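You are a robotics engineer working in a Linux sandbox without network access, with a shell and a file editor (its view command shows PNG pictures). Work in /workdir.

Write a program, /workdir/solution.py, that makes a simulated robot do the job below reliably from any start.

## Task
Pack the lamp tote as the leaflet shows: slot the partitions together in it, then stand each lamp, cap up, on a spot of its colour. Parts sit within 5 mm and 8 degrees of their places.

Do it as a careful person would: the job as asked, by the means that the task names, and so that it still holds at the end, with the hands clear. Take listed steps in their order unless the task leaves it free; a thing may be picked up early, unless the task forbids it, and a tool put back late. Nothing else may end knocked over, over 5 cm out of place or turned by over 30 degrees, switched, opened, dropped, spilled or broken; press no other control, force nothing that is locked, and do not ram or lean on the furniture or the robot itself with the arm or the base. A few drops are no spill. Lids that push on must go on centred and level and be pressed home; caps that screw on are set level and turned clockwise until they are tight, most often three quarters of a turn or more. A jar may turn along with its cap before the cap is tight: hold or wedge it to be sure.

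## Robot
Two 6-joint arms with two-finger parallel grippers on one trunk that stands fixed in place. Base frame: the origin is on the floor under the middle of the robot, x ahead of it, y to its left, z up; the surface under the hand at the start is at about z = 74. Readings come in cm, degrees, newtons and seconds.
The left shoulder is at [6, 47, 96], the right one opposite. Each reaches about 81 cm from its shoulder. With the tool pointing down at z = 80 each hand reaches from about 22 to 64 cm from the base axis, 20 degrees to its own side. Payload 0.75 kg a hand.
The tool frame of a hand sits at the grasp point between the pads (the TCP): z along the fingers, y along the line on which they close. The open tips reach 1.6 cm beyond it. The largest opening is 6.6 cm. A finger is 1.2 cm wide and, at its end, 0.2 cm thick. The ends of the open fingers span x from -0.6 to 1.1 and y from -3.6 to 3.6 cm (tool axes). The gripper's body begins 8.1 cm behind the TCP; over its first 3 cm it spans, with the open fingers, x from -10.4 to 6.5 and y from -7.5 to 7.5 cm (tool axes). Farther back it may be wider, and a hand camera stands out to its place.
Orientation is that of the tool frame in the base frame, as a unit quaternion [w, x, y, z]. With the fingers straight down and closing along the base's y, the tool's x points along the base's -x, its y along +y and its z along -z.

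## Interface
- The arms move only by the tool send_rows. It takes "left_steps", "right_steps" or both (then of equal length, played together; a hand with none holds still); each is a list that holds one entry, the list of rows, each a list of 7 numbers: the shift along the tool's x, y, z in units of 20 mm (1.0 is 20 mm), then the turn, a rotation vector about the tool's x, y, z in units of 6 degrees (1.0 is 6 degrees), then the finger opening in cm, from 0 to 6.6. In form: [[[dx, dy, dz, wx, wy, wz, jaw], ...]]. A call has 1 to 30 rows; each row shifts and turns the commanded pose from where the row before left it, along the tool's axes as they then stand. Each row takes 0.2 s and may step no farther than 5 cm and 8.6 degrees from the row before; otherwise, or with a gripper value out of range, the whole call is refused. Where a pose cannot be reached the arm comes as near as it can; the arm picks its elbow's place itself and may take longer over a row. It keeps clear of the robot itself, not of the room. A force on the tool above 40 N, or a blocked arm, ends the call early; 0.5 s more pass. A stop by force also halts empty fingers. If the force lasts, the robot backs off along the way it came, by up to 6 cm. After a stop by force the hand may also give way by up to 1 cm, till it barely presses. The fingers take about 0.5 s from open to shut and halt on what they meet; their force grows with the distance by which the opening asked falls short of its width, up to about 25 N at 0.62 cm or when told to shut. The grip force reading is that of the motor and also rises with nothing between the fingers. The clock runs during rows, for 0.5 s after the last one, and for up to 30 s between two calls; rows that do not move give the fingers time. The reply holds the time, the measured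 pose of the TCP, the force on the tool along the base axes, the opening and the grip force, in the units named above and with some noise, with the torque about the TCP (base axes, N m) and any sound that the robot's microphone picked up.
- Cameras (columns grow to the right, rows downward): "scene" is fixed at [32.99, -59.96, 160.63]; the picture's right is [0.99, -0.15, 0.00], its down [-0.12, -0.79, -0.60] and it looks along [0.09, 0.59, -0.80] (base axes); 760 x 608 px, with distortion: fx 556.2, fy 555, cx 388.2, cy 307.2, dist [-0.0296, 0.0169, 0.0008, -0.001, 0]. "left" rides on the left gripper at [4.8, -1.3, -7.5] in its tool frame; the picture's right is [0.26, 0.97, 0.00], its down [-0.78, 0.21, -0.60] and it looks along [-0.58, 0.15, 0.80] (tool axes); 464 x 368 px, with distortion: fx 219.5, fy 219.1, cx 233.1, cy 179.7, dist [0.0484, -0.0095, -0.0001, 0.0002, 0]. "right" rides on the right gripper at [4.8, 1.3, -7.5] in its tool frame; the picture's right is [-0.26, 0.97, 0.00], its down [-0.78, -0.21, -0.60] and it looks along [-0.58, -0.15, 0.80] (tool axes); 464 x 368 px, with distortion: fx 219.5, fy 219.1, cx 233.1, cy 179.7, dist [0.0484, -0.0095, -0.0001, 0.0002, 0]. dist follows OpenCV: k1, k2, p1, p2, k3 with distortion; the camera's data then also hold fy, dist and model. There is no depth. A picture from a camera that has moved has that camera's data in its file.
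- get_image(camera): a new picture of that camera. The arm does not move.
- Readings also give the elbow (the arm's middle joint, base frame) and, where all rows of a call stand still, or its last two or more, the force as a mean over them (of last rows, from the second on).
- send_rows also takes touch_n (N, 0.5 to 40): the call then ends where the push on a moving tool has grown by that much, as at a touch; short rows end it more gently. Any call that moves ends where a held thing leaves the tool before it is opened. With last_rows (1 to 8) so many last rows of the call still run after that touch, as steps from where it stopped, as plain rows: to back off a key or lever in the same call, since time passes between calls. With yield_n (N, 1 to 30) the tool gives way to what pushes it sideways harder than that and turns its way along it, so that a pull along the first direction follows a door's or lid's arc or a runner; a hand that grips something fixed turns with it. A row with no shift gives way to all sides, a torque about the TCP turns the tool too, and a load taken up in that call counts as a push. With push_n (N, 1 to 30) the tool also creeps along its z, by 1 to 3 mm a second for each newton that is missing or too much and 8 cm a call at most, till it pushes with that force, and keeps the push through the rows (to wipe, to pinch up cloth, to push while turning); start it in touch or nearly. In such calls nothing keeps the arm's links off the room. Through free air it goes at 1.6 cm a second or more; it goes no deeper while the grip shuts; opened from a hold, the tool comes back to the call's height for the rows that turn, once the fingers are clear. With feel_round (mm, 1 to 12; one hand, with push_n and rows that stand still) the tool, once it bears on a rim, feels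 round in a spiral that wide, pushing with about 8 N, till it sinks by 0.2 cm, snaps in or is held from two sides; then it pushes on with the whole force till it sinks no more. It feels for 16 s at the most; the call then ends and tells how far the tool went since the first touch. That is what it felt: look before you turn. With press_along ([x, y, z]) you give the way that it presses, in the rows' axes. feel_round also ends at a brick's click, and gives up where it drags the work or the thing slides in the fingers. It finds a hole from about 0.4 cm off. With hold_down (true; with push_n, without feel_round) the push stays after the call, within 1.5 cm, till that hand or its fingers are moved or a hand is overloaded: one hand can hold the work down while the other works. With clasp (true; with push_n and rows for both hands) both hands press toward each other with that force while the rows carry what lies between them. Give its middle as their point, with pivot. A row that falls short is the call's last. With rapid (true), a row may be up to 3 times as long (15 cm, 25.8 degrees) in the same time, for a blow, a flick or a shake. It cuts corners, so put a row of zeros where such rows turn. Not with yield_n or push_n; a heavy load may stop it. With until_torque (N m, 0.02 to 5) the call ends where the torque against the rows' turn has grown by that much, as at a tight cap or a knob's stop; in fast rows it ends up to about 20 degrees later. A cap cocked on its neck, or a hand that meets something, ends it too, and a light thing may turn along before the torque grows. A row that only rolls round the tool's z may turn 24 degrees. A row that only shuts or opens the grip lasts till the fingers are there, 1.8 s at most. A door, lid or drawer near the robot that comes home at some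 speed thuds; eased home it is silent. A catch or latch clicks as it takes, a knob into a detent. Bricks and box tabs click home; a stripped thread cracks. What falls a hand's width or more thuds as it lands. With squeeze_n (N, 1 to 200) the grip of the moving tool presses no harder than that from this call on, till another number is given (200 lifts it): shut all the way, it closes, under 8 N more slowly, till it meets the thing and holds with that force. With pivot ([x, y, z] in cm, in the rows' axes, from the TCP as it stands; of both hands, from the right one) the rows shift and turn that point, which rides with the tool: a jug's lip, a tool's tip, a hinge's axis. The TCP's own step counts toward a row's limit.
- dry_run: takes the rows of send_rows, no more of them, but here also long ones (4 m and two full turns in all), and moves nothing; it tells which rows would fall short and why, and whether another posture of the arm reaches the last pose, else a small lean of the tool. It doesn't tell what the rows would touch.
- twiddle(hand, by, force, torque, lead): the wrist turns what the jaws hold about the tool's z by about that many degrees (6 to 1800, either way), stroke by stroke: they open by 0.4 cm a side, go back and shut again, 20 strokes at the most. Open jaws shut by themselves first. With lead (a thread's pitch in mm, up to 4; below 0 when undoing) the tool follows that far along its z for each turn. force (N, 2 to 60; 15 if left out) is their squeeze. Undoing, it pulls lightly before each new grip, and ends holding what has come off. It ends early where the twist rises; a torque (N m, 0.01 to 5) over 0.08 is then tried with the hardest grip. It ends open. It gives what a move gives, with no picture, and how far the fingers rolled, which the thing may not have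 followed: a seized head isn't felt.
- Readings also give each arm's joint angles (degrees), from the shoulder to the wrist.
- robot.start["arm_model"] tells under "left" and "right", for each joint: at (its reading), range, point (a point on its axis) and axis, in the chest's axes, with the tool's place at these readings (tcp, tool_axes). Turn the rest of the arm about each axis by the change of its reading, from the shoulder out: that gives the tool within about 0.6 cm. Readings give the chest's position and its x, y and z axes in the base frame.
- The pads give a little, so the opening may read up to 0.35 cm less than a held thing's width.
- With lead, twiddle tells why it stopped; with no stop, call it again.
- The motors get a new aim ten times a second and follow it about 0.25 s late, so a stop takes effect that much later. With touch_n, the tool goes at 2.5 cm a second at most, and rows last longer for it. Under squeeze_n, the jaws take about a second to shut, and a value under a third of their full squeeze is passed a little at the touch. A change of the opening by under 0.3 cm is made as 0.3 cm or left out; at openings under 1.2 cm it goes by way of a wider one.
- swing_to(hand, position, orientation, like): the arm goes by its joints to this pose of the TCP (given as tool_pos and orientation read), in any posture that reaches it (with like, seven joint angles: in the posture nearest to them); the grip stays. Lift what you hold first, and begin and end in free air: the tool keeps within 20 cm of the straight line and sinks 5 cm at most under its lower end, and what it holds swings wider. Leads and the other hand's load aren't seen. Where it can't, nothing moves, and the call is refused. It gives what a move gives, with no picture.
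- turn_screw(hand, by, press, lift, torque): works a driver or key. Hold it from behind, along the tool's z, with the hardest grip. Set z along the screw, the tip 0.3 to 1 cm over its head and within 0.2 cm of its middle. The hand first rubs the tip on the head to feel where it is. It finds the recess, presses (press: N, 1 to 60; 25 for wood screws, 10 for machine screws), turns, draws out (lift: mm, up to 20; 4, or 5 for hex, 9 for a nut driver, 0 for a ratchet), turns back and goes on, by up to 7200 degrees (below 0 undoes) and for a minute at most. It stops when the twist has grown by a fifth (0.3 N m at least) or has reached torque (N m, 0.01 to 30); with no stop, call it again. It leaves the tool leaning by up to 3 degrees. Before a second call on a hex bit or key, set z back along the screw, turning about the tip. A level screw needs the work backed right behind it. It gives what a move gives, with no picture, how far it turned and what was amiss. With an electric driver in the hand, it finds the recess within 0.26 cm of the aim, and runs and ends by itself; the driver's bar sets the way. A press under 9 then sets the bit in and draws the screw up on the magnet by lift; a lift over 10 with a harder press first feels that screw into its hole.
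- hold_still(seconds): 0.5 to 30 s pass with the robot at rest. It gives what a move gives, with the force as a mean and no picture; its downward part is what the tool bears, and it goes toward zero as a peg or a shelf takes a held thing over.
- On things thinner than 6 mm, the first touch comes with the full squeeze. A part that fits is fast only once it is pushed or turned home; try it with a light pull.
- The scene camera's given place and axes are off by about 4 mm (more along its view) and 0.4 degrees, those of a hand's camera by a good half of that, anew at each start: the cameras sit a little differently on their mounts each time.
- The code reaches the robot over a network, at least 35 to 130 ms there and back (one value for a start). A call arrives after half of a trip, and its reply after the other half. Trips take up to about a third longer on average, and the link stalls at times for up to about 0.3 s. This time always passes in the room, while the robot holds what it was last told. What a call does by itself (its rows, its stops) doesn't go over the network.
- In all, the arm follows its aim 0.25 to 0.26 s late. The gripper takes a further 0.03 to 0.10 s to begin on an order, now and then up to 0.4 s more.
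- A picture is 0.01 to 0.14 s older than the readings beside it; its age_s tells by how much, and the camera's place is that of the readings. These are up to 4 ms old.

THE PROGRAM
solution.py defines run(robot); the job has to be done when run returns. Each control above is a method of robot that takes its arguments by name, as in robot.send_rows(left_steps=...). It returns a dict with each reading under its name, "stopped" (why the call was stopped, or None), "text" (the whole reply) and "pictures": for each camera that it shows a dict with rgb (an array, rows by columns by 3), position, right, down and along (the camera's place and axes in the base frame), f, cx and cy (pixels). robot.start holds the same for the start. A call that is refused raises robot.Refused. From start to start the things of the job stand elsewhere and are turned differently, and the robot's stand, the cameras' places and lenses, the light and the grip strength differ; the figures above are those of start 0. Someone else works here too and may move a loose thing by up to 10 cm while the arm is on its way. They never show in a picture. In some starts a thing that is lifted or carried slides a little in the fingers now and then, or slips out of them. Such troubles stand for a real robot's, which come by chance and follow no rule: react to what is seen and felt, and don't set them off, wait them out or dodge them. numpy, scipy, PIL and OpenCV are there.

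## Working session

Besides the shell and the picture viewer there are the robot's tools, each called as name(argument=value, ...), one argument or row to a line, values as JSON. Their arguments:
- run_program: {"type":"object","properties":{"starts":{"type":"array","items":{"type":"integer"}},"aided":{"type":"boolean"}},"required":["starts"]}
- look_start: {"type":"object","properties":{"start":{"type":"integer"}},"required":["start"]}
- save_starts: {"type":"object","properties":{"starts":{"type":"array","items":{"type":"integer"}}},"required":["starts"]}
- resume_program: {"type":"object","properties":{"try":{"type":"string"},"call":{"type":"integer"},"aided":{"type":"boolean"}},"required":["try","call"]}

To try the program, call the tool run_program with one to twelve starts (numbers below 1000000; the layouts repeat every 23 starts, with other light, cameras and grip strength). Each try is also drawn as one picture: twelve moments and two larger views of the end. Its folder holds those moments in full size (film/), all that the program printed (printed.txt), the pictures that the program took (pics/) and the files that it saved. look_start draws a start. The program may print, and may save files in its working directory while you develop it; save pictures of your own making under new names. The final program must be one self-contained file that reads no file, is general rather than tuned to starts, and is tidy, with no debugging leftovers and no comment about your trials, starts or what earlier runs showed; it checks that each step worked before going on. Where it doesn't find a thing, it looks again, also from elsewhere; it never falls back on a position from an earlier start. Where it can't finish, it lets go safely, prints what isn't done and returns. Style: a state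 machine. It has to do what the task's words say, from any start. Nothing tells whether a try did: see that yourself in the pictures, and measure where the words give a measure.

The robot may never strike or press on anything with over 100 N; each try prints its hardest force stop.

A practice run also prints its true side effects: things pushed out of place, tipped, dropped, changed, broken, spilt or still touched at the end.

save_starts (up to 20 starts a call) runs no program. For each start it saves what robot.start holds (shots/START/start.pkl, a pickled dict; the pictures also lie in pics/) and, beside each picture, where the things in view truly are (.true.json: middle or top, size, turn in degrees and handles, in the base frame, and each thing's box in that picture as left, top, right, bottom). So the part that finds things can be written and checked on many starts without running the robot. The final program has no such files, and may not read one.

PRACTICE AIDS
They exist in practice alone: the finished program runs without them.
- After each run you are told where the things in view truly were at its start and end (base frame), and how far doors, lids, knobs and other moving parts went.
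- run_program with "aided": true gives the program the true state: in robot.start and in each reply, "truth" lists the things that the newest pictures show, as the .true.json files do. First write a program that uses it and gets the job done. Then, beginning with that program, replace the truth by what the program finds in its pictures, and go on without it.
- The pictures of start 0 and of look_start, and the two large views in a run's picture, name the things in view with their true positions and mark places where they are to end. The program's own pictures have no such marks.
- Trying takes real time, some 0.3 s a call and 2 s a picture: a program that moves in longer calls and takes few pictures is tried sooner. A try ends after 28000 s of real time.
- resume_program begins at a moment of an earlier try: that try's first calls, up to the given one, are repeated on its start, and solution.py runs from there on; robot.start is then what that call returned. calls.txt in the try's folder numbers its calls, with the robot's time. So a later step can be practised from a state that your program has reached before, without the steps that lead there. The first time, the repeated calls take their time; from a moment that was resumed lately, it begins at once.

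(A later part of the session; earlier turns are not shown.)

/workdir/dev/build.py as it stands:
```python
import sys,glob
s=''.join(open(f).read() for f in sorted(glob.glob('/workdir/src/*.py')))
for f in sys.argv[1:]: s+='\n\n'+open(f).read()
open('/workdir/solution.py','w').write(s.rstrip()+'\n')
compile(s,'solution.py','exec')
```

```bash
cd /workdir && ls && wc -l src/*.py && python dev/build.py dev/dbg.py && python dev/lint.py; ls runs | tail -20
```

```text
dev
pics
runs
shots
solution.py
src
start0
tmp
   111 src/a_math.py
    85 src/b_kin.py
   302 src/c_view.py
   340 src/d_shapes.py
   100 src/e_rig.py
    73 src/f_space.py
   137 src/g_arm.py
   206 src/h_cell.py
   298 src/i_eyes.py
   263 src/j_plan.py
   512 src/k_job.py
  2427 total
unused arg _fb path
unused arg _fb learn
unused arg _fa r
unused name _KEY 2436
2444 198 return 'est-true %s dyaw %.1f tilt %.1f/%s' % (c - t['centre'], 0 if s
2453 171 if o.get('stopped') or 'out of reach' in o['text']: _log('   STOPPED',
2480 293 pickle.dump(dict(view=d, png=cv2.imencode('.jpg', np.asarray(_S['pic']
2487 135 _wrap(Rig, 'learn', before=lambda r, fn, fit: _S.update(tf=(fit.hits, 
2488 233 _wrap(Looker, 'track_tote', lambda J, r, v: _log('   v%d %s tote' % (v
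2489 156 _wrap(Looker, 'review', lambda J, r, v, *a: _log('   v%d confirms' % v
2491 342 after=lambda J, r, arm, vs, *a: _log('   v%s load' % [v.n for v in vs]
2492 202 _wrap(Arm, 'settle', before=lambda a, T, *r: _S.update(m0=(a.miss(T), 
2493 129 _wrap(Arm, 'grip', lambda a, r, *x: _log('   grip', a.side, x, 'width'
2494 219 _wrap(Job, 'lower', lambda J, r, arm, P: _log('   lower', r, 'off', (l
2495 177 _wrap(Looker, 'add_lamp', lambda J, r, vs, lamp, g: _log('   v%s add_l
2496 203 _wrap(Looker, 'recheck', lambda J, r, vs: _log('   packed', ' '.join('
2499 193 return '%s x %.1f z %.1f tilt %.0f flip %d lean %.0f cost %.2f' % (t.a
2502 273 _log('%s t=%.0f call=%d cpu=%.0f' % (name.upper(), _S['clock'], _S['ca
2504 185 for _n in _STATES if '_STATES' in globals() else ('calibrate', 'survey
2521 141 def _fb(a, path, learn=True): _S['fb'] = (a.q.copy(), None if a.order 
2522 161 def _fa(a, r, path, learn=True): pickle.dump((a.side, _S['fb'], np.arr
2524 lines
024_start1011
025_start1011
025_start114
025_start22
025_start45
025_start68
025_start91
026_start2001
026_start2002
026_start2003
026_start2004
026_start2005
026_start2006
026_start2007
026_start2008
026_start2009
026_start2010
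026_start2011
026_start2012
027_start2009
```

```bash
cd /workdir && cat src/f_space.py src/g_arm.py
```

```text
# ---------------------------------------------------------------- room to move

OPEN = 6.6
FINGER_BALLS = 28


@functools.lru_cache(64)
def hand_balls(jaw):
    """Balls (x, y, z, radius) that cover the gripper, fingers first, in the tool's frame."""
    balls = []
    for z in (1.3, 0.7, 0.0, -0.9, -2.0, -3.3, -4.8):
        r = max(0.25, 0.1 + 0.15 * (1.6 - z))
        for x, side in itertools.product((0.55 + 0.17 * (1.6 - z) - r / 2, -0.55 - 0.33 * (1.6 - z) + r / 2), (-1, 1)):
            balls.append([x, side * (jaw / 2 + r - 0.04 * (1.6 - z) * (z > 0)), z, r])
    balls += [[x, side * (jaw / 2 + 1.1), -6.4, 1.7] for x in (-1.5, 1.5) for side in (-1, 1)]
    balls += [[x, y, -9.6, 2.0] for x in (-1.1, 1.1) for y in (-6.2, -3.1, 0, 3.1, 6.2)]
    balls += [[5.0, y, -8.6, 1.4] for y in (-1.3, 1.3)]
    balls += [[-9.2, y, -12.4, 3.1] for y in (-1, 1)]
    balls += [[-5.0, 0, -13, 2.5], [0, 0, -13.5, 4.4], [0, 0, -17, 4.4], [0, 0, -21, 4.4]]
    return np.array(balls)


def moved_balls(T, balls):
    return np.c_[apply(T, balls[:, :3]), balls[:, 3]]


def arm_balls(chain, T, q, hand):
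    """The hand's balls at the tool pose T, followed by those of the two long links."""
    _, elbow, wrist, _ = chain.frames(q)
    t = np.linspace(0, 1, 7)[:-1, None]
    links = np.vstack([elbow + (wrist - elbow) * t, chain.shoulder + (elbow - chain.shoulder) * t])
    return np.vstack([moved_balls(T, hand), np.c_[links, np.full(len(links), 5.0)]])


def own_gap(chain, q):
    """The room between the hand and its own arm's foot and upper link, which only a folded arm can lack."""
    if q[2] < 125 * DEG:
        return np.inf
    T, elbow, _, _ = chain.frames(q)
    foot = [box(pose(None, chain.shoulder), (-r, -r, -14), (r, r, top)) for r, top in ((12, -6), (9.5, -3))]
    link = np.linspace(np.r_[chain.shoulder, 6.5], np.r_[elbow, 6.5], 12)
    return Space(0, posts=foot, balls=link).gaps(moved_balls(T, hand_balls(OPEN))).min()


class Space:
    """Obstacles: the table up to a level, boxes, upright-in-their-frame posts, and balls."""

    def __init__(self, level, boxes=(), posts=(), balls=()):
        solids = list(boxes) + list(posts)
        self.level, self.balls = level, np.reshape(balls, (-1, 4))
        self.round = np.arange(len(solids)) >= len(boxes)
        self.axes = np.reshape([T[:3, :3] for T, _, _ in solids], (-1, 3, 3))
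        self.middle = np.reshape([apply(T, (low + high) / 2) for T, low, high in solids], (-1, 3))
        self.half = np.reshape([(high - low) / 2 for _, low, high in solids], (-1, 3))

    def gaps(self, balls, limit=5.0):
        """Each ball's distance from the nearest obstacle, up to the limit."""
        P, r = balls[:, :3], balls[:, 3]
        gap = np.minimum(P[:, 2] - self.level - r, limit)
        extent = np.einsum('mij,mj->mi', abs(self.axes), self.half) + limit
        close = (abs(P[:, None] - self.middle) < extent + r[:, None, None]).all(-1)
        i, m = np.nonzero(close)
        local = abs(np.einsum('nj,njk->nk', P[i] - self.middle[m], self.axes[m]))
        post = self.round[m]
        local[post, 0], local[post, 1] = np.hypot(local[post, 0], local[post, 1]), 0
        beyond = local - self.half[m]
        distance = np.linalg.norm(np.maximum(beyond, 0), axis=1) + np.minimum(beyond.max(1), 0)
        np.minimum.at(gap, i, distance - r[i])
        if len(self.balls):
            gap = np.minimum(gap, (cdist(P, self.balls[:, :3]) - self.balls[:, 3]).min(1) - r)
        return gap


# ---------------------------------------------------------------- arms


class Trouble(Exception):
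    """A step did not work out as planned."""


class Arm:
    """One arm, steered in joint space.

    Each joint trails its command by its load and by a friction that changes sides with the
    direction of travel.  Both are added to the commands, and what is left is learned from the
    readings.
    """

    ROW_SHIFT, ROW_TURN = 4.6, 8.0 * DEG
    # A move ends in a slight rolling to and fro (degrees), which brings the joints closer to their aims.
    SHIVER = (0.4, -0.8, 0.8, -0.8, 0.4, 0)

    def __init__(self, robot, rig, side):
        self.robot, self.rig, self.side, self.chain = robot, rig, side, rig.chains[side]
        self.take_readings(robot.start)
        self.order = None
        self.lean = np.zeros(6)
        self.trim = np.zeros((2, 6))
        self.jaw = OPEN
        self.load = self.hold = None

    def take_readings(self, reply):
        self.q = self.chain.read(reply, self.side)
        self.width = reply[self.side + '_gripper_width']
        self.stopped = reply.get('stopped') or ('out of reach' if 'out of reach' in reply['text'] else None)

    @property
    def T(self):
        return self.rig.tool(self.side, self.q)

    def trail(self, q, lean):
        """How far the commands must lie from q, with each joint last moved toward lean (-1 to 1)."""
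        T, elbow, wrist, axes = self.chain.frames(q)
        hand = wrist + 10 * T[:3, 2] - T[:3, 0]
        level = np.cross(axes, UP)
        upper = (0.8 * elbow + 0.8 * wrist + hand - 2.6 * self.chain.shoulder) @ level[1] / 100
        fore = (0.8 * wrist + hand - 1.8 * elbow) @ level[2] / 50
        roll, pitch = level[3:5] @ (hand - wrist) / 10
        sag = np.array([0, -1.4 * upper, -0.35 * fore, -0.4 * roll, -0.33 * pitch, 0])
        friction = np.array([0.1, 0.36 + 0.78 * abs(upper), 0.42, 0.08, 0.2, 0.12])
        trim = (self.trim[0] * (1 - lean) + self.trim[1] * (1 + lean)) / 2
        return (sag + friction * lean) * DEG + trim

    def sync(self):
        """Give an outright command, so that later rows count from a known pose."""
        order = self.q + self.trail(self.q, np.zeros(6))
        T = self.chain.fk(order)
        x, y, z, w = Rotation.from_matrix(T[:3, :3]).as_quat().tolist()
        self.take_readings(self.robot.swing_to(hand=self.side, position=T[:3, 3].tolist(),
                                               orientation=[w, x, y, z]))
        self.order, self.lean = order, np.zeros(6)

    def rows(self, a, b):
        """Rows that take the command from the joint angles a to b."""
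        A, B = self.chain.fk(a), self.chain.fk(b)
        step = inv(A) @ B
        turn = rotvec(step[:3, :3])
        if np.linalg.norm(step[:3, 3]) > self.ROW_SHIFT or np.linalg.norm(turn) > self.ROW_TURN:
            return self.rows(a, (a + b) / 2) + self.rows((a + b) / 2, b)
        return [np.r_[step[:3, 3] / 2, turn / (6 * DEG), self.jaw].tolist()]

    def send(self, rows, **options):
        for k in range(0, len(rows), 30):
            self.take_readings(self.robot.send_rows(**{self.side + '_steps': [rows[k:k + 30]]}, **options))
            if self.stopped:
                self.order = None
                return False
        return True

    def follow(self, path, learn=True):
        """Pass through these motor angles, one row each; tell whether nothing stopped the arm."""
        if self.order is None:
            self.sync()
        rows, last, start = [], self.q, self.q
        for q in path:
            lean = np.clip(self.lean + (q - last) / (0.02 * DEG), -1, 1)
            order = q + self.trail(q, lean)
            rows += self.rows(self.order, order)
            self.order, self.lean, last = order, lean, q
        if not self.send(rows + [[0, 0, 0, 0, 0, roll / 6, self.jaw] for roll in self.SHIVER]):
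            return False
        if learn and abs(last - self.q).max() < 2 * DEG:
            miss, moved = np.clip(last - self.q, -0.8 * DEG, 0.8 * DEG), abs(self.q - start) > 0.02 * DEG
            for j in np.flatnonzero((abs(self.lean) == 1) & (moved | (miss * self.lean > 0))):
                self.trim[:, j] += 0.4 * miss[j]
                self.trim[int(self.lean[j] > 0), j] += 0.15 * miss[j]
        return True

    def miss(self, T):
        """How far the fingers, or any part of the load, lie from where the tool pose T has them."""
        P = grid((-2, 2), (-2, 2), [PAD]) if self.load is None else apply(self.hold, self.load.shape.balls()[:, :3])
        return np.linalg.norm(apply(T, P) - apply(self.T, P), axis=1).max()

    def settle(self, T, within=0.12, tries=6):
        """Close in on the tool pose T in free air; joints that are near enough are left alone."""
        q = self.rig.motors(self.side, T)
        for _ in range(tries):
            if self.miss(T) < within:
                break
            off = np.array([self.miss(self.rig.tool(self.side, self.q + step)) for step in np.diag(q - self.q)])
            if not self.follow([np.where(off > min(within / 2.5, off.max() / 2), q, self.q)]):
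                break

    def holds(self):
        return self.load is not None and self.load.shape.HELD[0] < self.width < self.load.shape.HELD[1]

    def check_load(self):
        if not self.holds():
            raise Trouble('the %s is not in the fingers' % self.load.shape.name)

    def take(self, thing, T, grip):
        """Close on a thing on which the tool pose T has this grip; tell whether it is held.

        The pads draw the thing into their plane.
        """
        self.grip(0, thing.shape.SQUEEZE)
        if not thing.shape.HELD[0] < self.width < thing.shape.HELD[1]:
            return False
        pads = pose(None, PAD * UP)
        off = twist_between(pads, inv(self.T) @ T @ pads) * [0, 1, 0, 1, 0, 1]
        self.load, self.hold = thing, twisted(pads, off) @ inv(grip @ pads)
        return True

    def grip(self, jaw, squeeze=200):
        if self.order is None:
            self.sync()
        self.jaw = jaw
        self.send([[0, 0, 0, 0, 0, 0, jaw]] * 2, squeeze_n=squeeze)
```

run_program(
  starts=[2009,2013,2014,2015,2016,2017,2018,2019,2020,2021,2022,2023],
  aided=true,
)

```text
start 2009: the program ran to its end; ended at 1258 s after 575 calls; force stops 0; side effects: none; picture: runs/028_start2009/film.png
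truly, at the start (base frame, cm): grey lamp tote middle [39.8, -4.4, 76.7], turned -93.0 degrees; long partition middle [51.4, -1.6, 77.3], turned -92.0 degrees; short partition middle [40.4, -30.6, 77.3], turned -18.0 degrees; short partition middle [39.2, -34.4, 77.3], turned -18.0 degrees; short partition middle [37.9, -38.2, 77.3], turned -18.0 degrees; short partition middle [36.7, -42.0, 77.3], turned -18.0 degrees; red reflector lamp middle [57.5, 12.9, 77.8], turned 64.0 degrees; red reflector lamp middle [25.1, -37.9, 77.8], turned -17.0 degrees; yellow reflector lamp middle [38.0, 35.1, 77.8], turned -144.0 degrees; yellow reflector lamp middle [50.5, 24.0, 77.8], turned -31.0 degrees; green reflector lamp middle [51.1, -43.7, 77.8], turned -174.0 degrees; green reflector lamp middle [29.7, 28.1, 77.8], turned 83.0 degrees; blue reflector lamp middle [23.4, -6.9, 77.8], turned 28.0 degrees; blue reflector lamp middle [24.4, -18.9, 77.8], turned -73.0 degrees; white reflector lamp middle [63.4, 29.8, 77.8], turned 100.0 degrees; white reflector lamp middle [38.4, 18.2, 77.8], turned -31.0 degrees
truly, at the end (base frame, cm): grey lamp tote middle [38.6, -6.1, 76.7], turned -97.0 degrees; long partition middle [38.5, -5.9, 76.9], turned -97.0 degrees; short partition middle [39.7, 2.5, 76.9], turned -8.0 degrees; short partition middle [39.0, -3.2, 76.9], turned -7.0 degrees; short partition middle [38.2, -8.7, 76.9], turned -8.0 degrees; short partition middle [37.5, -14.5, 76.9], turned -7.0 degrees; red reflector lamp middle [42.7, 5.0, 78.2], turned 41.0 degrees; red reflector lamp middle [37.3, 5.6, 78.2], turned -99.0 degrees; yellow reflector lamp middle [36.6, 0.0, 78.2], turned 178.0 degrees; yellow reflector lamp middle [42.2, -0.6, 78.2], turned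 -57.0 degrees; green reflector lamp middle [41.6, -6.2, 78.2], turned -137.0 degrees; green reflector lamp middle [35.7, -5.5, 78.2], turned 0.0 degrees; blue reflector lamp middle [40.6, -12.1, 78.2], turned 5.0 degrees; blue reflector lamp middle [35.0, -11.2, 78.2], turned -96.0 degrees; white reflector lamp middle [39.9, -17.8, 78.2], turned 32.0 degrees; white reflector lamp middle [34.3, -17.0, 78.2], turned -35.0 degrees
Trouble in insert: the white lamp does not go in
Trouble in insert: the white lamp does not go in
Trouble in insert: the white lamp does not go in
The tote is packed.
calls 575 pics 192 clock 1258.2 cpu 56

start 2013: the program ran to its end; ended at 1073 s after 479 calls; force stops 0; side effects: none; picture: runs/028_start2013/film.png
truly, at the start (base frame, cm): grey lamp tote middle [43.0, -5.8, 76.7], turned -94.0 degrees; long partition middle [58.5, 0.9, 77.3], turned -77.0 degrees; short partition middle [48.8, -26.4, 77.3], turned -3.0 degrees; short partition middle [48.6, -30.4, 77.3], turned -3.0 degrees; short partition middle [48.4, -34.3, 77.3], turned -3.0 degrees; short partition middle [48.2, -38.3, 77.3], turned -3.0 degrees; red reflector lamp middle [40.1, 28.8, 77.8], turned 96.0 degrees; red reflector lamp middle [30.5, -28.0, 77.8], turned -91.0 degrees; yellow reflector lamp middle [62.8, 21.9, 77.8], turned -172.0 degrees; yellow reflector lamp middle [71.6, 25.1, 77.8], turned -150.0 degrees; green reflector lamp middle [60.0, -21.0, 77.8], turned -121.0 degrees; green reflector lamp middle [51.1, 35.9, 77.8], turned 86.0 degrees; blue reflector lamp middle [43.9, 18.6, 77.8], turned -40.0 degrees; blue reflector lamp middle [28.3, -9.2, 77.8], turned -118.0 degrees; white reflector lamp middle [32.3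, 18.9, 77.8], turned -37.0 degrees; white reflector lamp middle [43.3, 42.0, 77.8], turned -176.0 degrees
truly, at the end (base frame, cm): grey lamp tote middle [42.9, -5.8, 76.7], turned -94.0 degrees; long partition middle [42.8, -5.8, 76.9], turned -94.0 degrees; short partition middle [43.4, 2.7, 76.9], turned -4.0 degrees; short partition middle [42.7, -8.7, 76.9], turned -3.0 degrees; short partition middle [42.3, -14.3, 76.9], turned -4.0 degrees; short partition middle [43.1, -3.0, 76.9], turned -4.0 degrees; red reflector lamp middle [46.5, 5.3, 78.2], turned 31.0 degrees; red reflector lamp middle [40.6, 5.8, 78.2], turned -139.0 degrees; yellow reflector lamp middle [46.2, -0.4, 78.2], turned 175.0 degrees; yellow reflector lamp middle [40.3, 0.0, 78.2], turned 101.0 degrees; green reflector lamp middle [45.9, -6.0, 78.2], turned -95.0 degrees; green reflector lamp middle [40.2, -5.8, 78.2], turned 52.0 degrees; blue reflector lamp middle [39.4, -11.3, 78.2], turned -118.0 degrees; blue reflector lamp middle [45.4, -11.7, 78.2], turned -137.0 degrees; white reflector lamp middle [44.7, -17.2, 78.2], turned 35.0 degrees; white reflector lamp middle [39.2, -17.0, 78.2], turned -136.0 degrees
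The tote is packed.
calls 479 pics 169 clock 1072.5 cpu 49

start 2014: the program ran to its end; ended at 1125 s after 486 calls; force stops 0; side effects: none; picture: runs/028_start2014/film.png
truly, at the start (base frame, cm): grey lamp tote middle [37.4, -7.8, 76.7], turned -86.0 degrees; long partition middle [53.8, -8.5, 77.3], turned -82.0 degrees; short partition middle [42.7, -28.4, 77.3], turned -20.0 degrees; short partition middle [41.4, -32.2, 77.3], turned -20.0 degrees; short partition middle [40.0, -35.9, 77.3], turned -20.0 degrees; short partition middle [38.6, -39.7, 77.3], turned -20.0 degrees; red reflector lamp middle [42.2, 17.3, 77.8], turned -128.0 degrees; red reflector lamp middle [24.4, -17.1, 77.8], turned -111.0 degrees; yellow reflector lamp middle [34.4, 30.1, 77.8], turned -114.0 degrees; yellow reflector lamp middle [22.4, -0.6, 77.8], turned -88.0 degrees; green reflector lamp middle [40.6, -49.0, 77.8], turned -112.0 degrees; green reflector lamp middle [53.7, 12.0, 77.8], turned -65.0 degrees; blue reflector lamp middle [25.2, 7.3, 77.8], turned -151.0 degrees; blue reflector lamp middle [28.4, -33.6, 77.8], turned -90.0 degrees; white reflector lamp middle [62.0, 23.6, 77.8], turned -32.0 degrees; white reflector lamp middle [25.4, 17.3, 77.8], turned -66.0 degrees
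truly, at the end (base frame, cm): grey lamp tote middle [37.6, -7.7, 76.7], turned -86.0 degrees; long partition middle [37.7, -7.5, 76.9], turned -86.0 degrees; short partition middle [37.9, -10.4, 76.9], turned 4.0 degrees; short partition middle [38.3, -16.0, 76.9], turned 4.0 degrees; short partition middle [37.0, 1.0, 76.9], turned 4.0 degrees; short partition middle [37.5, -4.7, 76.9], turned 4.0 degrees; red reflector lamp middle [39.7, 3.9, 78.2], turned -123.0 degrees; red reflector lamp middle [33.9, 3.5, 78.2], turned -122.0 degrees; yellow reflector lamp middle [34.4, -2.2, 78.2], turned -124.0 degrees; yellow reflector lamp middle [40.2, -1.7, 78.2], turned -54.0 degrees; green reflector lamp middle [40.4, -7.4, 78.2], turned -62.0 degrees; green reflector lamp middle [34.8, -7.8, 78.2], turned -61.0 degrees; blue reflector lamp middle [35.2, -13.5, 78.2], turned -177.0 degrees; blue reflector lamp middle [40.9, -13.1, 78.2], turned -71.0 degrees; white reflector lamp middle [35.6, -19.2, 78.2], turned -102.0 degrees; white reflector lamp middle [41.4, -18.9, 78.2], turned 162.0 degrees
The tote is packed.
calls 486 pics 174 clock 1124.8 cpu 53

start 2015: the program ran to its end; ended at 1113 s after 492 calls; force stops 0; side effects: none; picture: runs/028_start2015/film.png
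truly, at the start (base frame, cm): grey lamp tote middle [38.8, 6.0, 76.7], turned -81.0 degrees; long partition middle [52.0, 2.5, 77.3], turned -96.0 degrees; short partition middle [49.2, -24.1, 77.3], turned -20.0 degrees; short partition middle [47.9, -27.9, 77.3], turned -20.0 degrees; short partition middle [46.6, -31.6, 77.3], turned -20.0 degrees; short partition middle [45.2, -35.4, 77.3], turned -20.0 degrees; red reflector lamp middle [30.3, 42.8, 77.8], turned -6.0 degrees; red reflector lamp middle [33.6, -26.5, 77.8], turned 12.0 degrees; yellow reflector lamp middle [42.0, 28.1, 77.8], turned -39.0 degrees; yellow reflector lamp middle [43.0, 38.9, 77.8], turned -108.0 degrees; green reflector lamp middle [34.9, -15.7, 77.8], turned -168.0 degrees; green reflector lamp middle [61.2, 23.0, 77.8], turned 142.0 degrees; blue reflector lamp middle [51.9, 25.9, 77.8], turned 179.0 degrees; blue reflector lamp middle [26.3, -26.4, 77.8], turned -100.0 degrees; white reflector lamp middle [27.1, 31.2, 77.8], turned 72.0 degrees; white reflector lamp middle [24.5, 15.5, 77.8], turned 60.0 degrees
truly, at the end (base frame, cm): grey lamp tote middle [39.0, 6.0, 76.7], turned -81.0 degrees; long partition middle [39.0, 6.0, 76.9], turned -81.0 degrees; short partition middle [38.5, 8.9, 76.9], turned 9.0 degrees; short partition middle [39.5, 3.3, 76.9], turned 9.0 degrees; short partition middle [40.3, -2.3, 76.9], turned 9.0 degrees; red reflector lamp middle [34.4, 16.9, 78.2], turned -68.0 degrees; yellow reflector lamp middle [40.8, 12.2, 78.2], turned -44.0 degrees; yellow reflector lamp middle [35.2, 11.2, 78.2], turned -144.0 degrees; green reflector lamp middle [36.3, 5.6, 78.2], turned -158.0 degrees; green reflector lamp middle [41.7, 6.6, 78.2],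 turned 47.0 degrees; blue reflector lamp middle [42.7, 0.8, 78.2], turned 175.0 degrees; blue reflector lamp middle [37.1, -0.1, 78.2], turned -90.0 degrees; white reflector lamp middle [43.7, -4.7, 78.2], turned -9.0 degrees; white reflector lamp middle [38.0, -5.6, 78.2], turned 29.0 degrees; wide partition holder middle [47.0, -30.1, 75.1], turned -20.0 degrees
The tote is packed.
calls 492 pics 175 clock 1113.3 cpu 55

start 2016: the program ran to its end; ended at 1147 s after 504 calls; force stops 0; side effects: none; picture: runs/028_start2016/film.png
truly, at the start (base frame, cm): grey lamp tote middle [43.3, -0.9, 76.7], turned -86.0 degrees; long partition middle [56.5, 2.0, 77.3], turned -90.0 degrees; short partition middle [49.5, -25.0, 77.3], turned -13.0 degrees; short partition middle [48.6, -28.9, 77.3], turned -13.0 degrees; short partition middle [47.7, -32.8, 77.3], turned -13.0 degrees; short partition middle [46.8, -36.7, 77.3], turned -13.0 degrees; red reflector lamp middle [47.6, 21.5, 77.8], turned 166.0 degrees; red reflector lamp middle [29.9, -9.6, 77.8], turned 12.0 degrees; yellow reflector lamp middle [29.1, 12.2, 77.8], turned -130.0 degrees; yellow reflector lamp middle [38.9, 34.8, 77.8], turned -28.0 degrees; green reflector lamp middle [56.3, -16.7, 77.8], turned 94.0 degrees; green reflector lamp middle [55.8, 27.6, 77.8], turned -63.0 degrees; blue reflector lamp middle [56.5, 42.2, 77.8], turned 144.0 degrees; blue reflector lamp middle [29.1, -21.1, 77.8], turned 62.0 degrees; white reflector lamp middle [35.5, 24.4, 77.8], turned 83.0 degrees; white reflector lamp middle [42.7, 44.6, 77.8], turned 60.0 degrees
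truly, at the end (base frame, cm): grey lamp tote middle [43.7, -1.0, 76.7], turned -86.0 degrees; long partition middle [43.7, -0.9, 76.9], turned -85.0 degrees; short partition middle [43.0, 7.6, 76.9], turned 5.0 degrees; short partition middle [44.4, -9.4, 76.9], turned 4.0 degrees; short partition middle [43.5, 1.9, 76.9], turned 4.0 degrees; short partition middle [43.9, -3.8, 76.9], turned 4.0 degrees; red reflector lamp middle [40.0, 10.2, 78.2], turned 155.0 degrees; red reflector lamp middle [45.6, 10.8, 78.2], turned 47.0 degrees; yellow reflector lamp middle [46.2, 4.9, 78.2], turned -111.0 degrees; yellow reflector lamp middle [40.4, 4.4, 78.2], turned -129.0 degrees; green reflector lamp middle [41.1, -1.2, 78.2], turned 114.0 degrees; green reflector lamp middle [46.7, -0.8, 78.2], turned -73.0 degrees; blue reflector lamp middle [41.3, -6.9, 78.2], turned 132.0 degrees; blue reflector lamp middle [47.0, -6.6, 78.2], turned 111.0 degrees; white reflector lamp middle [41.9, -12.4, 78.2], turned 149.0 degrees; white reflector lamp middle [47.6, -12.1, 78.2], turned -9.0 degrees
The tote is packed.
calls 504 pics 176 clock 1147.2 cpu 53

start 2017: the program ran to its end; ended at 1077 s after 488 calls; force stops 0; side effects: none; picture: runs/028_start2017/film.png
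truly, at the start (base frame, cm): grey lamp tote middle [36.5, -7.4, 76.7], turned -85.0 degrees; long partition middle [54.3, -5.9, 77.3], turned -87.0 degrees; short partition middle [46.7, -32.8, 77.3], turned -10.0 degrees; short partition middle [46.0, -36.8, 77.3], turned -10.0 degrees; short partition middle [45.3, -40.7, 77.3], turned -10.0 degrees; short partition middle [44.6, -44.6, 77.3], turned -10.0 degrees; red reflector lamp middle [54.8, 14.3, 77.8], turned -88.0 degrees; red reflector lamp middle [21.8, -40.0, 77.8], turned 162.0 degrees; yellow reflector lamp middle [23.2, 34.9, 77.8], turned 54.0 degrees; yellow reflector lamp middle [32.9, 14.3, 77.8], turned -132.0 degrees; green reflector lamp middle [24.1, -25.3, 77.8], turned 1.0 degrees; green reflector lamp middle [41.8, 17.8, 77.8], turned 101.0 degrees; blue reflector lamp middle [23.1, -2.2, 77.8], turned 10.0 degrees; blue reflector lamp middle [52.9, -25.8, 77.8], turned -3.0 degrees; white reflector lamp middle [40.9, 31.3, 77.8], turned -15.0 degrees; white reflector lamp middle [28.0, 25.4, 77.8], turned -3.0 degrees
truly, at the end (base frame, cm): grey lamp tote middle [36.7, -7.2, 76.7], turned -85.0 degrees; long partition middle [36.7, -7.2, 76.9], turned -85.0 degrees; short partition middle [37.0, -10.0, 76.9], turned 5.0 degrees; short partition middle [37.5, -15.8, 76.9], turned 5.0 degrees; short partition middle [36.5, -4.3, 76.9], turned 5.0 degrees; short partition middle [35.9, 1.3, 76.9], turned 5.0 degrees; red reflector lamp middle [33.0, 3.9, 78.2], turned -98.0 degrees; red reflector lamp middle [38.5, 4.3, 78.2], turned 63.0 degrees; yellow reflector lamp middle [33.6, -1.8, 78.2], turned 45.0 degrees; yellow reflector lamp middle [39.0, -1.1, 78.2], turned -126.0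 degrees; green reflector lamp middle [39.6, -7.0, 78.2], turned 6.0 degrees; green reflector lamp middle [34.0, -7.4, 78.2], turned 137.0 degrees; blue reflector lamp middle [40.1, -12.8, 78.2], turned 0.0 degrees; blue reflector lamp middle [34.3, -13.2, 78.2], turned 18.0 degrees; white reflector lamp middle [35.0, -18.8, 78.2], turned 36.0 degrees; white reflector lamp middle [40.7, -18.3, 78.2], turned -43.0 degrees
The tote is packed.
calls 488 pics 177 clock 1077.4 cpu 51

start 2018: the program ran to its end; ended at 1162 s after 501 calls; force stops 0; side effects: none; picture: runs/028_start2018/film.png
truly, at the start (base frame, cm): grey lamp tote middle [34.5, 1.8, 76.7], turned -89.0 degrees; long partition middle [50.3, -5.9, 77.3], turned -90.0 degrees; short partition middle [39.7, -23.0, 77.3], turned 4.0 degrees; short partition middle [39.9, -27.0, 77.3], turned 4.0 degrees; short partition middle [40.2, -31.0, 77.3], turned 4.0 degrees; short partition middle [40.4, -35.0, 77.3], turned 4.0 degrees; red reflector lamp middle [66.0, 28.0, 77.8], turned 138.0 degrees; red reflector lamp middle [25.9, -18.8, 77.8], turned 14.0 degrees; yellow reflector lamp middle [26.9, 22.4, 77.8], turned 23.0 degrees; yellow reflector lamp middle [28.3, 33.9, 77.8], turned -40.0 degrees; green reflector lamp middle [29.3, -30.5, 77.8], turned -94.0 degrees; green reflector lamp middle [51.4, 36.3, 77.8], turned 11.0 degrees; blue reflector lamp middle [42.4, 39.8, 77.8], turned 114.0 degrees; blue reflector lamp middle [23.4, 4.8, 77.8], turned 30.0 degrees; white reflector lamp middle [38.5, 30.9, 77.8], turned -17.0 degrees; white reflector lamp middle [51.2, 22.4, 77.8], turned 77.0 degrees
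truly, at the end (base frame, cm): grey lamp tote middle [34.6, 2.1, 76.7], turned -90.0 degrees; long partition middle [34.5, 2.1, 76.9], turned -90.0 degrees; short partition middle [34.6, -6.4, 76.9], turned 0.0 degrees; short partition middle [34.6, -0.8, 76.9], turned 0.0 degrees; short partition middle [34.5, 10.6, 76.9], turned -179.0 degrees; short partition middle [34.5, 4.9, 76.9], turned 0.0 degrees; red reflector lamp middle [37.2, 13.5, 78.2], turned 20.0 degrees; red reflector lamp middle [31.6, 13.5, 78.2], turned 38.0 degrees; yellow reflector lamp middle [37.3, 8.0, 78.2], turned 113.0 degrees; yellow reflector lamp middle [31.6, 7.8, 78.2], turned -55.0 degrees; green reflector lamp middle [31.7, 2.0, 78.2], turned -79.0 degrees; green reflector lamp middle [37.1, 2.1, 78.2], turned -109.0 degrees; blue reflector lamp middle [31.6, -3.5, 78.2], turned 85.0 degrees; blue reflector lamp middle [37.5, -3.6, 78.2], turned 0.0 degrees; white reflector lamp middle [31.7, -9.3, 78.2], turned -77.0 degrees; white reflector lamp middle [37.7, -9.4, 78.2], turned 33.0 degrees
Trouble in fetch: the red lamp is not seen in its place
The tote is packed.
calls 501 pics 175 clock 1161.4 cpu 60

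start 2019: the program ran to its end; ended at 1136 s after 495 calls; force stops 0; side effects: none; picture: runs/028_start2019/film.png
truly, at the start (base frame, cm): grey lamp tote middle [37.7, -4.3, 76.7], turned -87.0 degrees; long partition middle [49.2, -11.9, 77.3], turned -92.0 degrees; short partition middle [47.2, -32.2, 77.3], turned -5.0 degrees; short partition middle [46.8, -36.2, 77.3], turned -5.0 degrees; short partition middle [46.4, -40.2, 77.3], turned -5.0 degrees; short partition middle [46.1, -44.2, 77.3], turned -5.0 degrees; red reflector lamp middle [58.1, 11.2, 77.8], turned -122.0 degrees; red reflector lamp middle [32.4, -30.5, 77.8], turned -30.0 degrees; yellow reflector lamp middle [22.7, -9.5, 77.8], turned 164.0 degrees; yellow reflector lamp middle [27.9, 24.6, 77.8], turned -53.0 degrees; green reflector lamp middle [29.3, -43.7, 77.8], turned -99.0 degrees; green reflector lamp middle [40.3, 18.2, 77.8], turned 99.0 degrees; blue reflector lamp middle [60.3, 22.8, 77.8], turned 72.0 degrees; blue reflector lamp middle [22.7, -17.9, 77.8], turned 113.0 degrees; white reflector lamp middle [41.3, 29.0, 77.8], turned 153.0 degrees; white reflector lamp middle [23.6, 13.8, 77.8], turned -133.0 degrees
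truly, at the end (base frame, cm): grey lamp tote middle [37.8, -4.3, 76.7], turned -86.0 degrees; long partition middle [37.8, -4.3, 76.9], turned -87.0 degrees; short partition middle [37.3, 4.2, 76.9], turned 3.0 degrees; short partition middle [38.0, -7.2, 76.9], turned 1.0 degrees; short partition middle [38.3, -12.8, 76.9], turned 3.0 degrees; short partition middle [37.7, -1.5, 76.9], turned 3.0 degrees; red reflector lamp middle [40.1, 7.3, 78.2], turned -133.0 degrees; red reflector lamp middle [34.3, 6.9, 78.2], turned -71.0 degrees; yellow reflector lamp middle [40.3, 1.5, 78.2], turned -163.0 degrees; yellow reflector lamp middle [34.7, 1.2, 78.2], turned -49.0 degrees; green reflector lamp middle [40.6, -4.3, 78.2], turned -65.0 degrees; green reflector lamp middle [35.1, -4.5, 78.2], turned 102.0 degrees; blue reflector lamp middle [40.9, -9.9, 78.2], turned -146.0 degrees; blue reflector lamp middle [35.2, -10.2, 78.2], turned 118.0 degrees; white reflector lamp middle [35.8, -15.9, 78.2], turned 171.0 degrees; white reflector lamp middle [41.4, -15.7, 78.2], turned 95.0 degrees
Trouble in fetch: the left arm was stopped: stopped in row 11 (left hand): the held thing left the tool; the commanded pose is now the measured one
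The tote is packed.
calls 495 pics 181 clock 1135.9 cpu 59

start 2020: the program ran to its end; ended at 1110 s after 512 calls; force stops 0; side effects: none; picture: runs/028_start2020/film.png
truly, at the start (base frame, cm): grey lamp tote middle [50.3, -4.0, 76.7], turned -87.0 degrees; long partition middle [63.2, -15.0, 77.3], turned -95.0 degrees; short partition middle [46.9, -22.8, 77.3], turned -3.0 degrees; short partition middle [46.7, -26.8, 77.3], turned -3.0 degrees; short partition middle [46.4, -30.8, 77.3], turned -3.0 degrees; short partition middle [46.2, -34.8, 77.3], turned -3.0 degrees; red reflector lamp middle [56.0, 16.7, 77.8], turned -21.0 degrees; red reflector lamp middle [57.6, -40.2, 77.8], turned 2.0 degrees; yellow reflector lamp middle [35.4, -0.1, 77.8], turned -111.0 degrees; yellow reflector lamp middle [34.6, 23.9, 77.8], turned 144.0 degrees; green reflector lamp middle [31.9, -28.4, 77.8], turned 120.0 degrees; green reflector lamp middle [71.4, 20.9, 77.8], turned -120.0 degrees; blue reflector lamp middle [46.5, 18.8, 77.8], turned -160.0 degrees; blue reflector lamp middle [36.6, -8.8, 77.8], turned -15.0 degrees; white reflector lamp middle [47.5, 30.7, 77.8], turned 21.0 degrees; white reflector lamp middle [34.7, 7.5, 77.8], turned 176.0 degrees
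truly, at the end (base frame, cm): grey lamp tote middle [50.4, -4.0, 76.7], turned -87.0 degrees; long partition middle [50.5, -4.0, 76.9], turned -87.0 degrees; short partition middle [50.3, -1.2, 76.9], turned 3.0 degrees; short partition middle [50.6, -6.8, 76.9], turned 4.0 degrees; short partition middle [50.0, 4.6, 76.9], turned -177.0 degrees; short partition middle [50.9, -12.5, 76.9], turned 3.0 degrees; red reflector lamp middle [52.5, 7.6, 78.2], turned -29.0 degrees; red reflector lamp middle [46.9, 7.1, 78.2], turned 6.0 degrees; yellow reflector lamp middle [52.9, 2.0, 78.2], turned -93.0 degrees; yellow reflector lamp middle [47.3, 1.7, 78.2], turned 180.0 degrees; green reflector lamp middle [53.1, -3.8, 78.2], turned 63.0 degrees; green reflector lamp middle [47.6, -4.0, 78.2], turned -116.0 degrees; blue reflector lamp middle [48.0, -9.9, 78.2], turned -105.0 degrees; blue reflector lamp middle [53.5, -9.5, 78.2], turned -25.0 degrees; white reflector lamp middle [53.9, -15.3, 78.2], turned -20.0 degrees; wide partition holder middle [46.5, -29.1, 75.1], turned -3.0 degrees
Trouble in insert: the blue lamp does not go in
The tote is packed.
calls 512 pics 177 clock 1109.8 cpu 52

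start 2021: the program ran to its end; ended at 1146 s after 515 calls; force stops 0; side effects: none; picture: runs/028_start2021/film.png
truly, at the start (base frame, cm): grey lamp tote middle [47.8, -13.5, 76.7], turned -91.0 degrees; long partition middle [65.4, -8.1, 77.3], turned -89.0 degrees; short partition middle [58.4, -40.6, 77.3], turned -37.0 degrees; short partition middle [56.1, -43.8, 77.3], turned -37.0 degrees; short partition middle [53.7, -47.0, 77.3], turned -37.0 degrees; short partition middle [51.3, -50.2, 77.3], turned -37.0 degrees; red reflector lamp middle [34.4, 10.8, 77.8], turned 153.0 degrees; red reflector lamp middle [33.9, -29.2, 77.8], turned 105.0 degrees; yellow reflector lamp middle [35.4, -0.2, 77.8], turned 66.0 degrees; yellow reflector lamp middle [50.2, 9.5, 77.8], turned 142.0 degrees; green reflector lamp middle [33.1, -39.8, 77.8], turned -111.0 degrees; green reflector lamp middle [36.3, 23.1, 77.8], turned -116.0 degrees; blue reflector lamp middle [58.4, 8.8, 77.8], turned -98.0 degrees; blue reflector lamp middle [35.6, -17.8, 77.8], turned 52.0 degrees; white reflector lamp middle [66.2, 20.2, 77.8], turned 132.0 degrees; white reflector lamp middle [48.9, 18.2, 77.8], turned 67.0 degrees
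truly, at the end (base frame, cm): grey lamp tote middle [47.7, -13.4, 76.7], turned -91.0 degrees; long partition middle [47.7, -13.5, 76.9], turned -91.0 degrees; short partition middle [47.6, -16.3, 76.9], turned -1.0 degrees; short partition middle [47.5, -22.1, 76.9], turned -1.0 degrees; short partition middle [47.7, -10.6, 76.9], turned -3.0 degrees; short partition middle [47.8, -5.0, 76.9], turned -1.0 degrees; red reflector lamp middle [50.6, -2.1, 78.2], turned 135.0 degrees; red reflector lamp middle [44.9, -2.0, 78.2], turned 60.0 degrees; yellow reflector lamp middle [50.6, -7.7, 78.2], turned 50.0 degrees; yellow reflector lamp middle [45.0, -7.7, 78.2], turned 156.0 degrees; green reflector lamp middle [50.5, -13.6, 78.2], turned -172.0 degrees; green reflector lamp middle [44.7, -13.3, 78.2], turned 94.0 degrees; blue reflector lamp middle [44.7, -19.0, 78.2], turned -145.0 degrees; blue reflector lamp middle [50.3, -19.2, 78.2], turned 52.0 degrees; white reflector lamp middle [44.7, -24.7, 78.2], turned 87.0 degrees; white reflector lamp middle [50.1, -24.8, 78.2], turned 126.0 degrees
The tote is packed.
calls 515 pics 186 clock 1146.0 cpu 62

start 2022: the program ran to its end; ended at 1183 s after 516 calls; force stops 0; side effects: none; picture: runs/028_start2022/film.png
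truly, at the start (base frame, cm): grey lamp tote middle [46.5, 6.3, 76.7], turned -90.0 degrees; long partition middle [60.4, 6.0, 77.3], turned -88.0 degrees; short partition middle [58.8, -25.5, 77.3], turned -39.0 degrees; short partition middle [56.3, -28.6, 77.3], turned -39.0 degrees; short partition middle [53.9, -31.8, 77.3], turned -39.0 degrees; short partition middle [51.4, -34.9, 77.3], turned -39.0 degrees; red reflector lamp middle [32.5, 38.0, 77.8], turned 87.0 degrees; red reflector lamp middle [33.4, -36.0, 77.8], turned -168.0 degrees; yellow reflector lamp middle [66.1, 19.9, 77.8], turned -86.0 degrees; yellow reflector lamp middle [71.7, 31.8, 77.8], turned 162.0 degrees; green reflector lamp middle [37.0, -16.3, 77.8], turned -172.0 degrees; green reflector lamp middle [62.9, 41.8, 77.8], turned -134.0 degrees; blue reflector lamp middle [43.7, 31.8, 77.8], turned -157.0 degrees; blue reflector lamp middle [33.4, 0.7, 77.8], turned -50.0 degrees; white reflector lamp middle [33.0, 29.8, 77.8], turned 33.0 degrees; white reflector lamp middle [34.7, 19.3, 77.8], turned -170.0 degrees
truly, at the end (base frame, cm): grey lamp tote middle [46.7, 6.3, 76.7], turned -90.0 degrees; long partition middle [46.7, 6.4, 76.9], turned -90.0 degrees; short partition middle [46.7, 14.9, 76.9], turned -180.0 degrees; short partition middle [46.7, 9.3, 76.9], turned 180.0 degrees; short partition middle [46.7, 3.5, 76.9], turned -1.0 degrees; short partition middle [46.7, -2.2, 76.9], turned -1.0 degrees; red reflector lamp middle [43.8, 17.8, 78.2], turned 71.0 degrees; red reflector lamp middle [49.6, 17.6, 78.2], turned -123.0 degrees; yellow reflector lamp middle [43.9, 12.0, 78.2], turned -12.0 degrees; yellow reflector lamp middle [49.5, 12.1, 78.2],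 turned 56.0 degrees; green reflector lamp middle [44.0, 6.5, 78.2], turned 142.0 degrees; green reflector lamp middle [49.5, 6.4, 78.2], turned -165.0 degrees; blue reflector lamp middle [43.7, 0.7, 78.2], turned -173.0 degrees; blue reflector lamp middle [49.5, 0.7, 78.2], turned -36.0 degrees; white reflector lamp middle [49.6, -5.0, 78.2], turned 89.0 degrees; white reflector lamp middle [43.8, -5.2, 78.2], turned -125.0 degrees
The tote is packed.
calls 516 pics 183 clock 1182.6 cpu 60

start 2023: the program ran to its end; ended at 1045 s after 484 calls; force stops 0; side effects: none; picture: runs/028_start2023/film.png
truly, at the start (base frame, cm): grey lamp tote middle [47.7, -5.8, 76.7], turned -90.0 degrees; long partition middle [62.5, -1.2, 77.3], turned -71.0 degrees; short partition middle [48.1, -36.2, 77.3], turned 32.0 degrees; short partition middle [50.2, -39.6, 77.3], turned 32.0 degrees; short partition middle [52.3, -43.0, 77.3], turned 32.0 degrees; short partition middle [54.4, -46.4, 77.3], turned 32.0 degrees; red reflector lamp middle [48.4, 34.1, 77.8], turned -175.0 degrees; red reflector lamp middle [38.6, -25.7, 77.8], turned -126.0 degrees; yellow reflector lamp middle [50.5, 25.6, 77.8], turned -27.0 degrees; yellow reflector lamp middle [35.8, 1.7, 77.8], turned 4.0 degrees; green reflector lamp middle [64.1, -19.8, 77.8], turned 89.0 degrees; green reflector lamp middle [38.8, 19.8, 77.8], turned -54.0 degrees; blue reflector lamp middle [53.4, 16.0, 77.8], turned -93.0 degrees; blue reflector lamp middle [36.0, -17.6, 77.8], turned 77.0 degrees; white reflector lamp middle [61.7, 29.9, 77.8], turned 84.0 degrees; white reflector lamp middle [32.0, -9.6, 77.8], turned 73.0 degrees
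truly, at the end (base frame, cm): grey lamp tote middle [47.9, -5.9, 76.7], turned -90.0 degrees; long partition middle [47.9, -5.8, 76.9], turned -90.0 degrees; short partition middle [48.0, 2.8, 76.9], turned 180.0 degrees; short partition middle [47.9, -3.0, 76.9], turned -1.0 degrees; short partition middle [47.9, -14.4, 76.9], turned -1.0 degrees; short partition middle [47.9, -8.7, 76.9], turned -1.0 degrees; red reflector lamp middle [50.9, 5.4, 78.2], turned 154.0 degrees; red reflector lamp middle [45.1, 5.5, 78.2], turned -173.0 degrees; yellow reflector lamp middle [45.2, -0.2, 78.2], turned -11.0 degrees; yellow reflector lamp middle [50.9, -0.3, 78.2], turned 18.0 degrees; green reflector lamp middle [50.9, -5.8, 78.2], turned 104.0 degrees; green reflector lamp middle [45.2, -6.0, 78.2], turned -5.0 degrees; blue reflector lamp middle [45.1, -11.4, 78.2], turned -92.0 degrees; blue reflector lamp middle [50.8, -11.6, 78.2], turned 77.0 degrees; white reflector lamp middle [50.7, -17.2, 78.2], turned 29.0 degrees; white reflector lamp middle [45.1, -17.3, 78.2], turned 58.0 degrees
The tote is packed.
calls 484 pics 174 clock 1044.8 cpu 53
```

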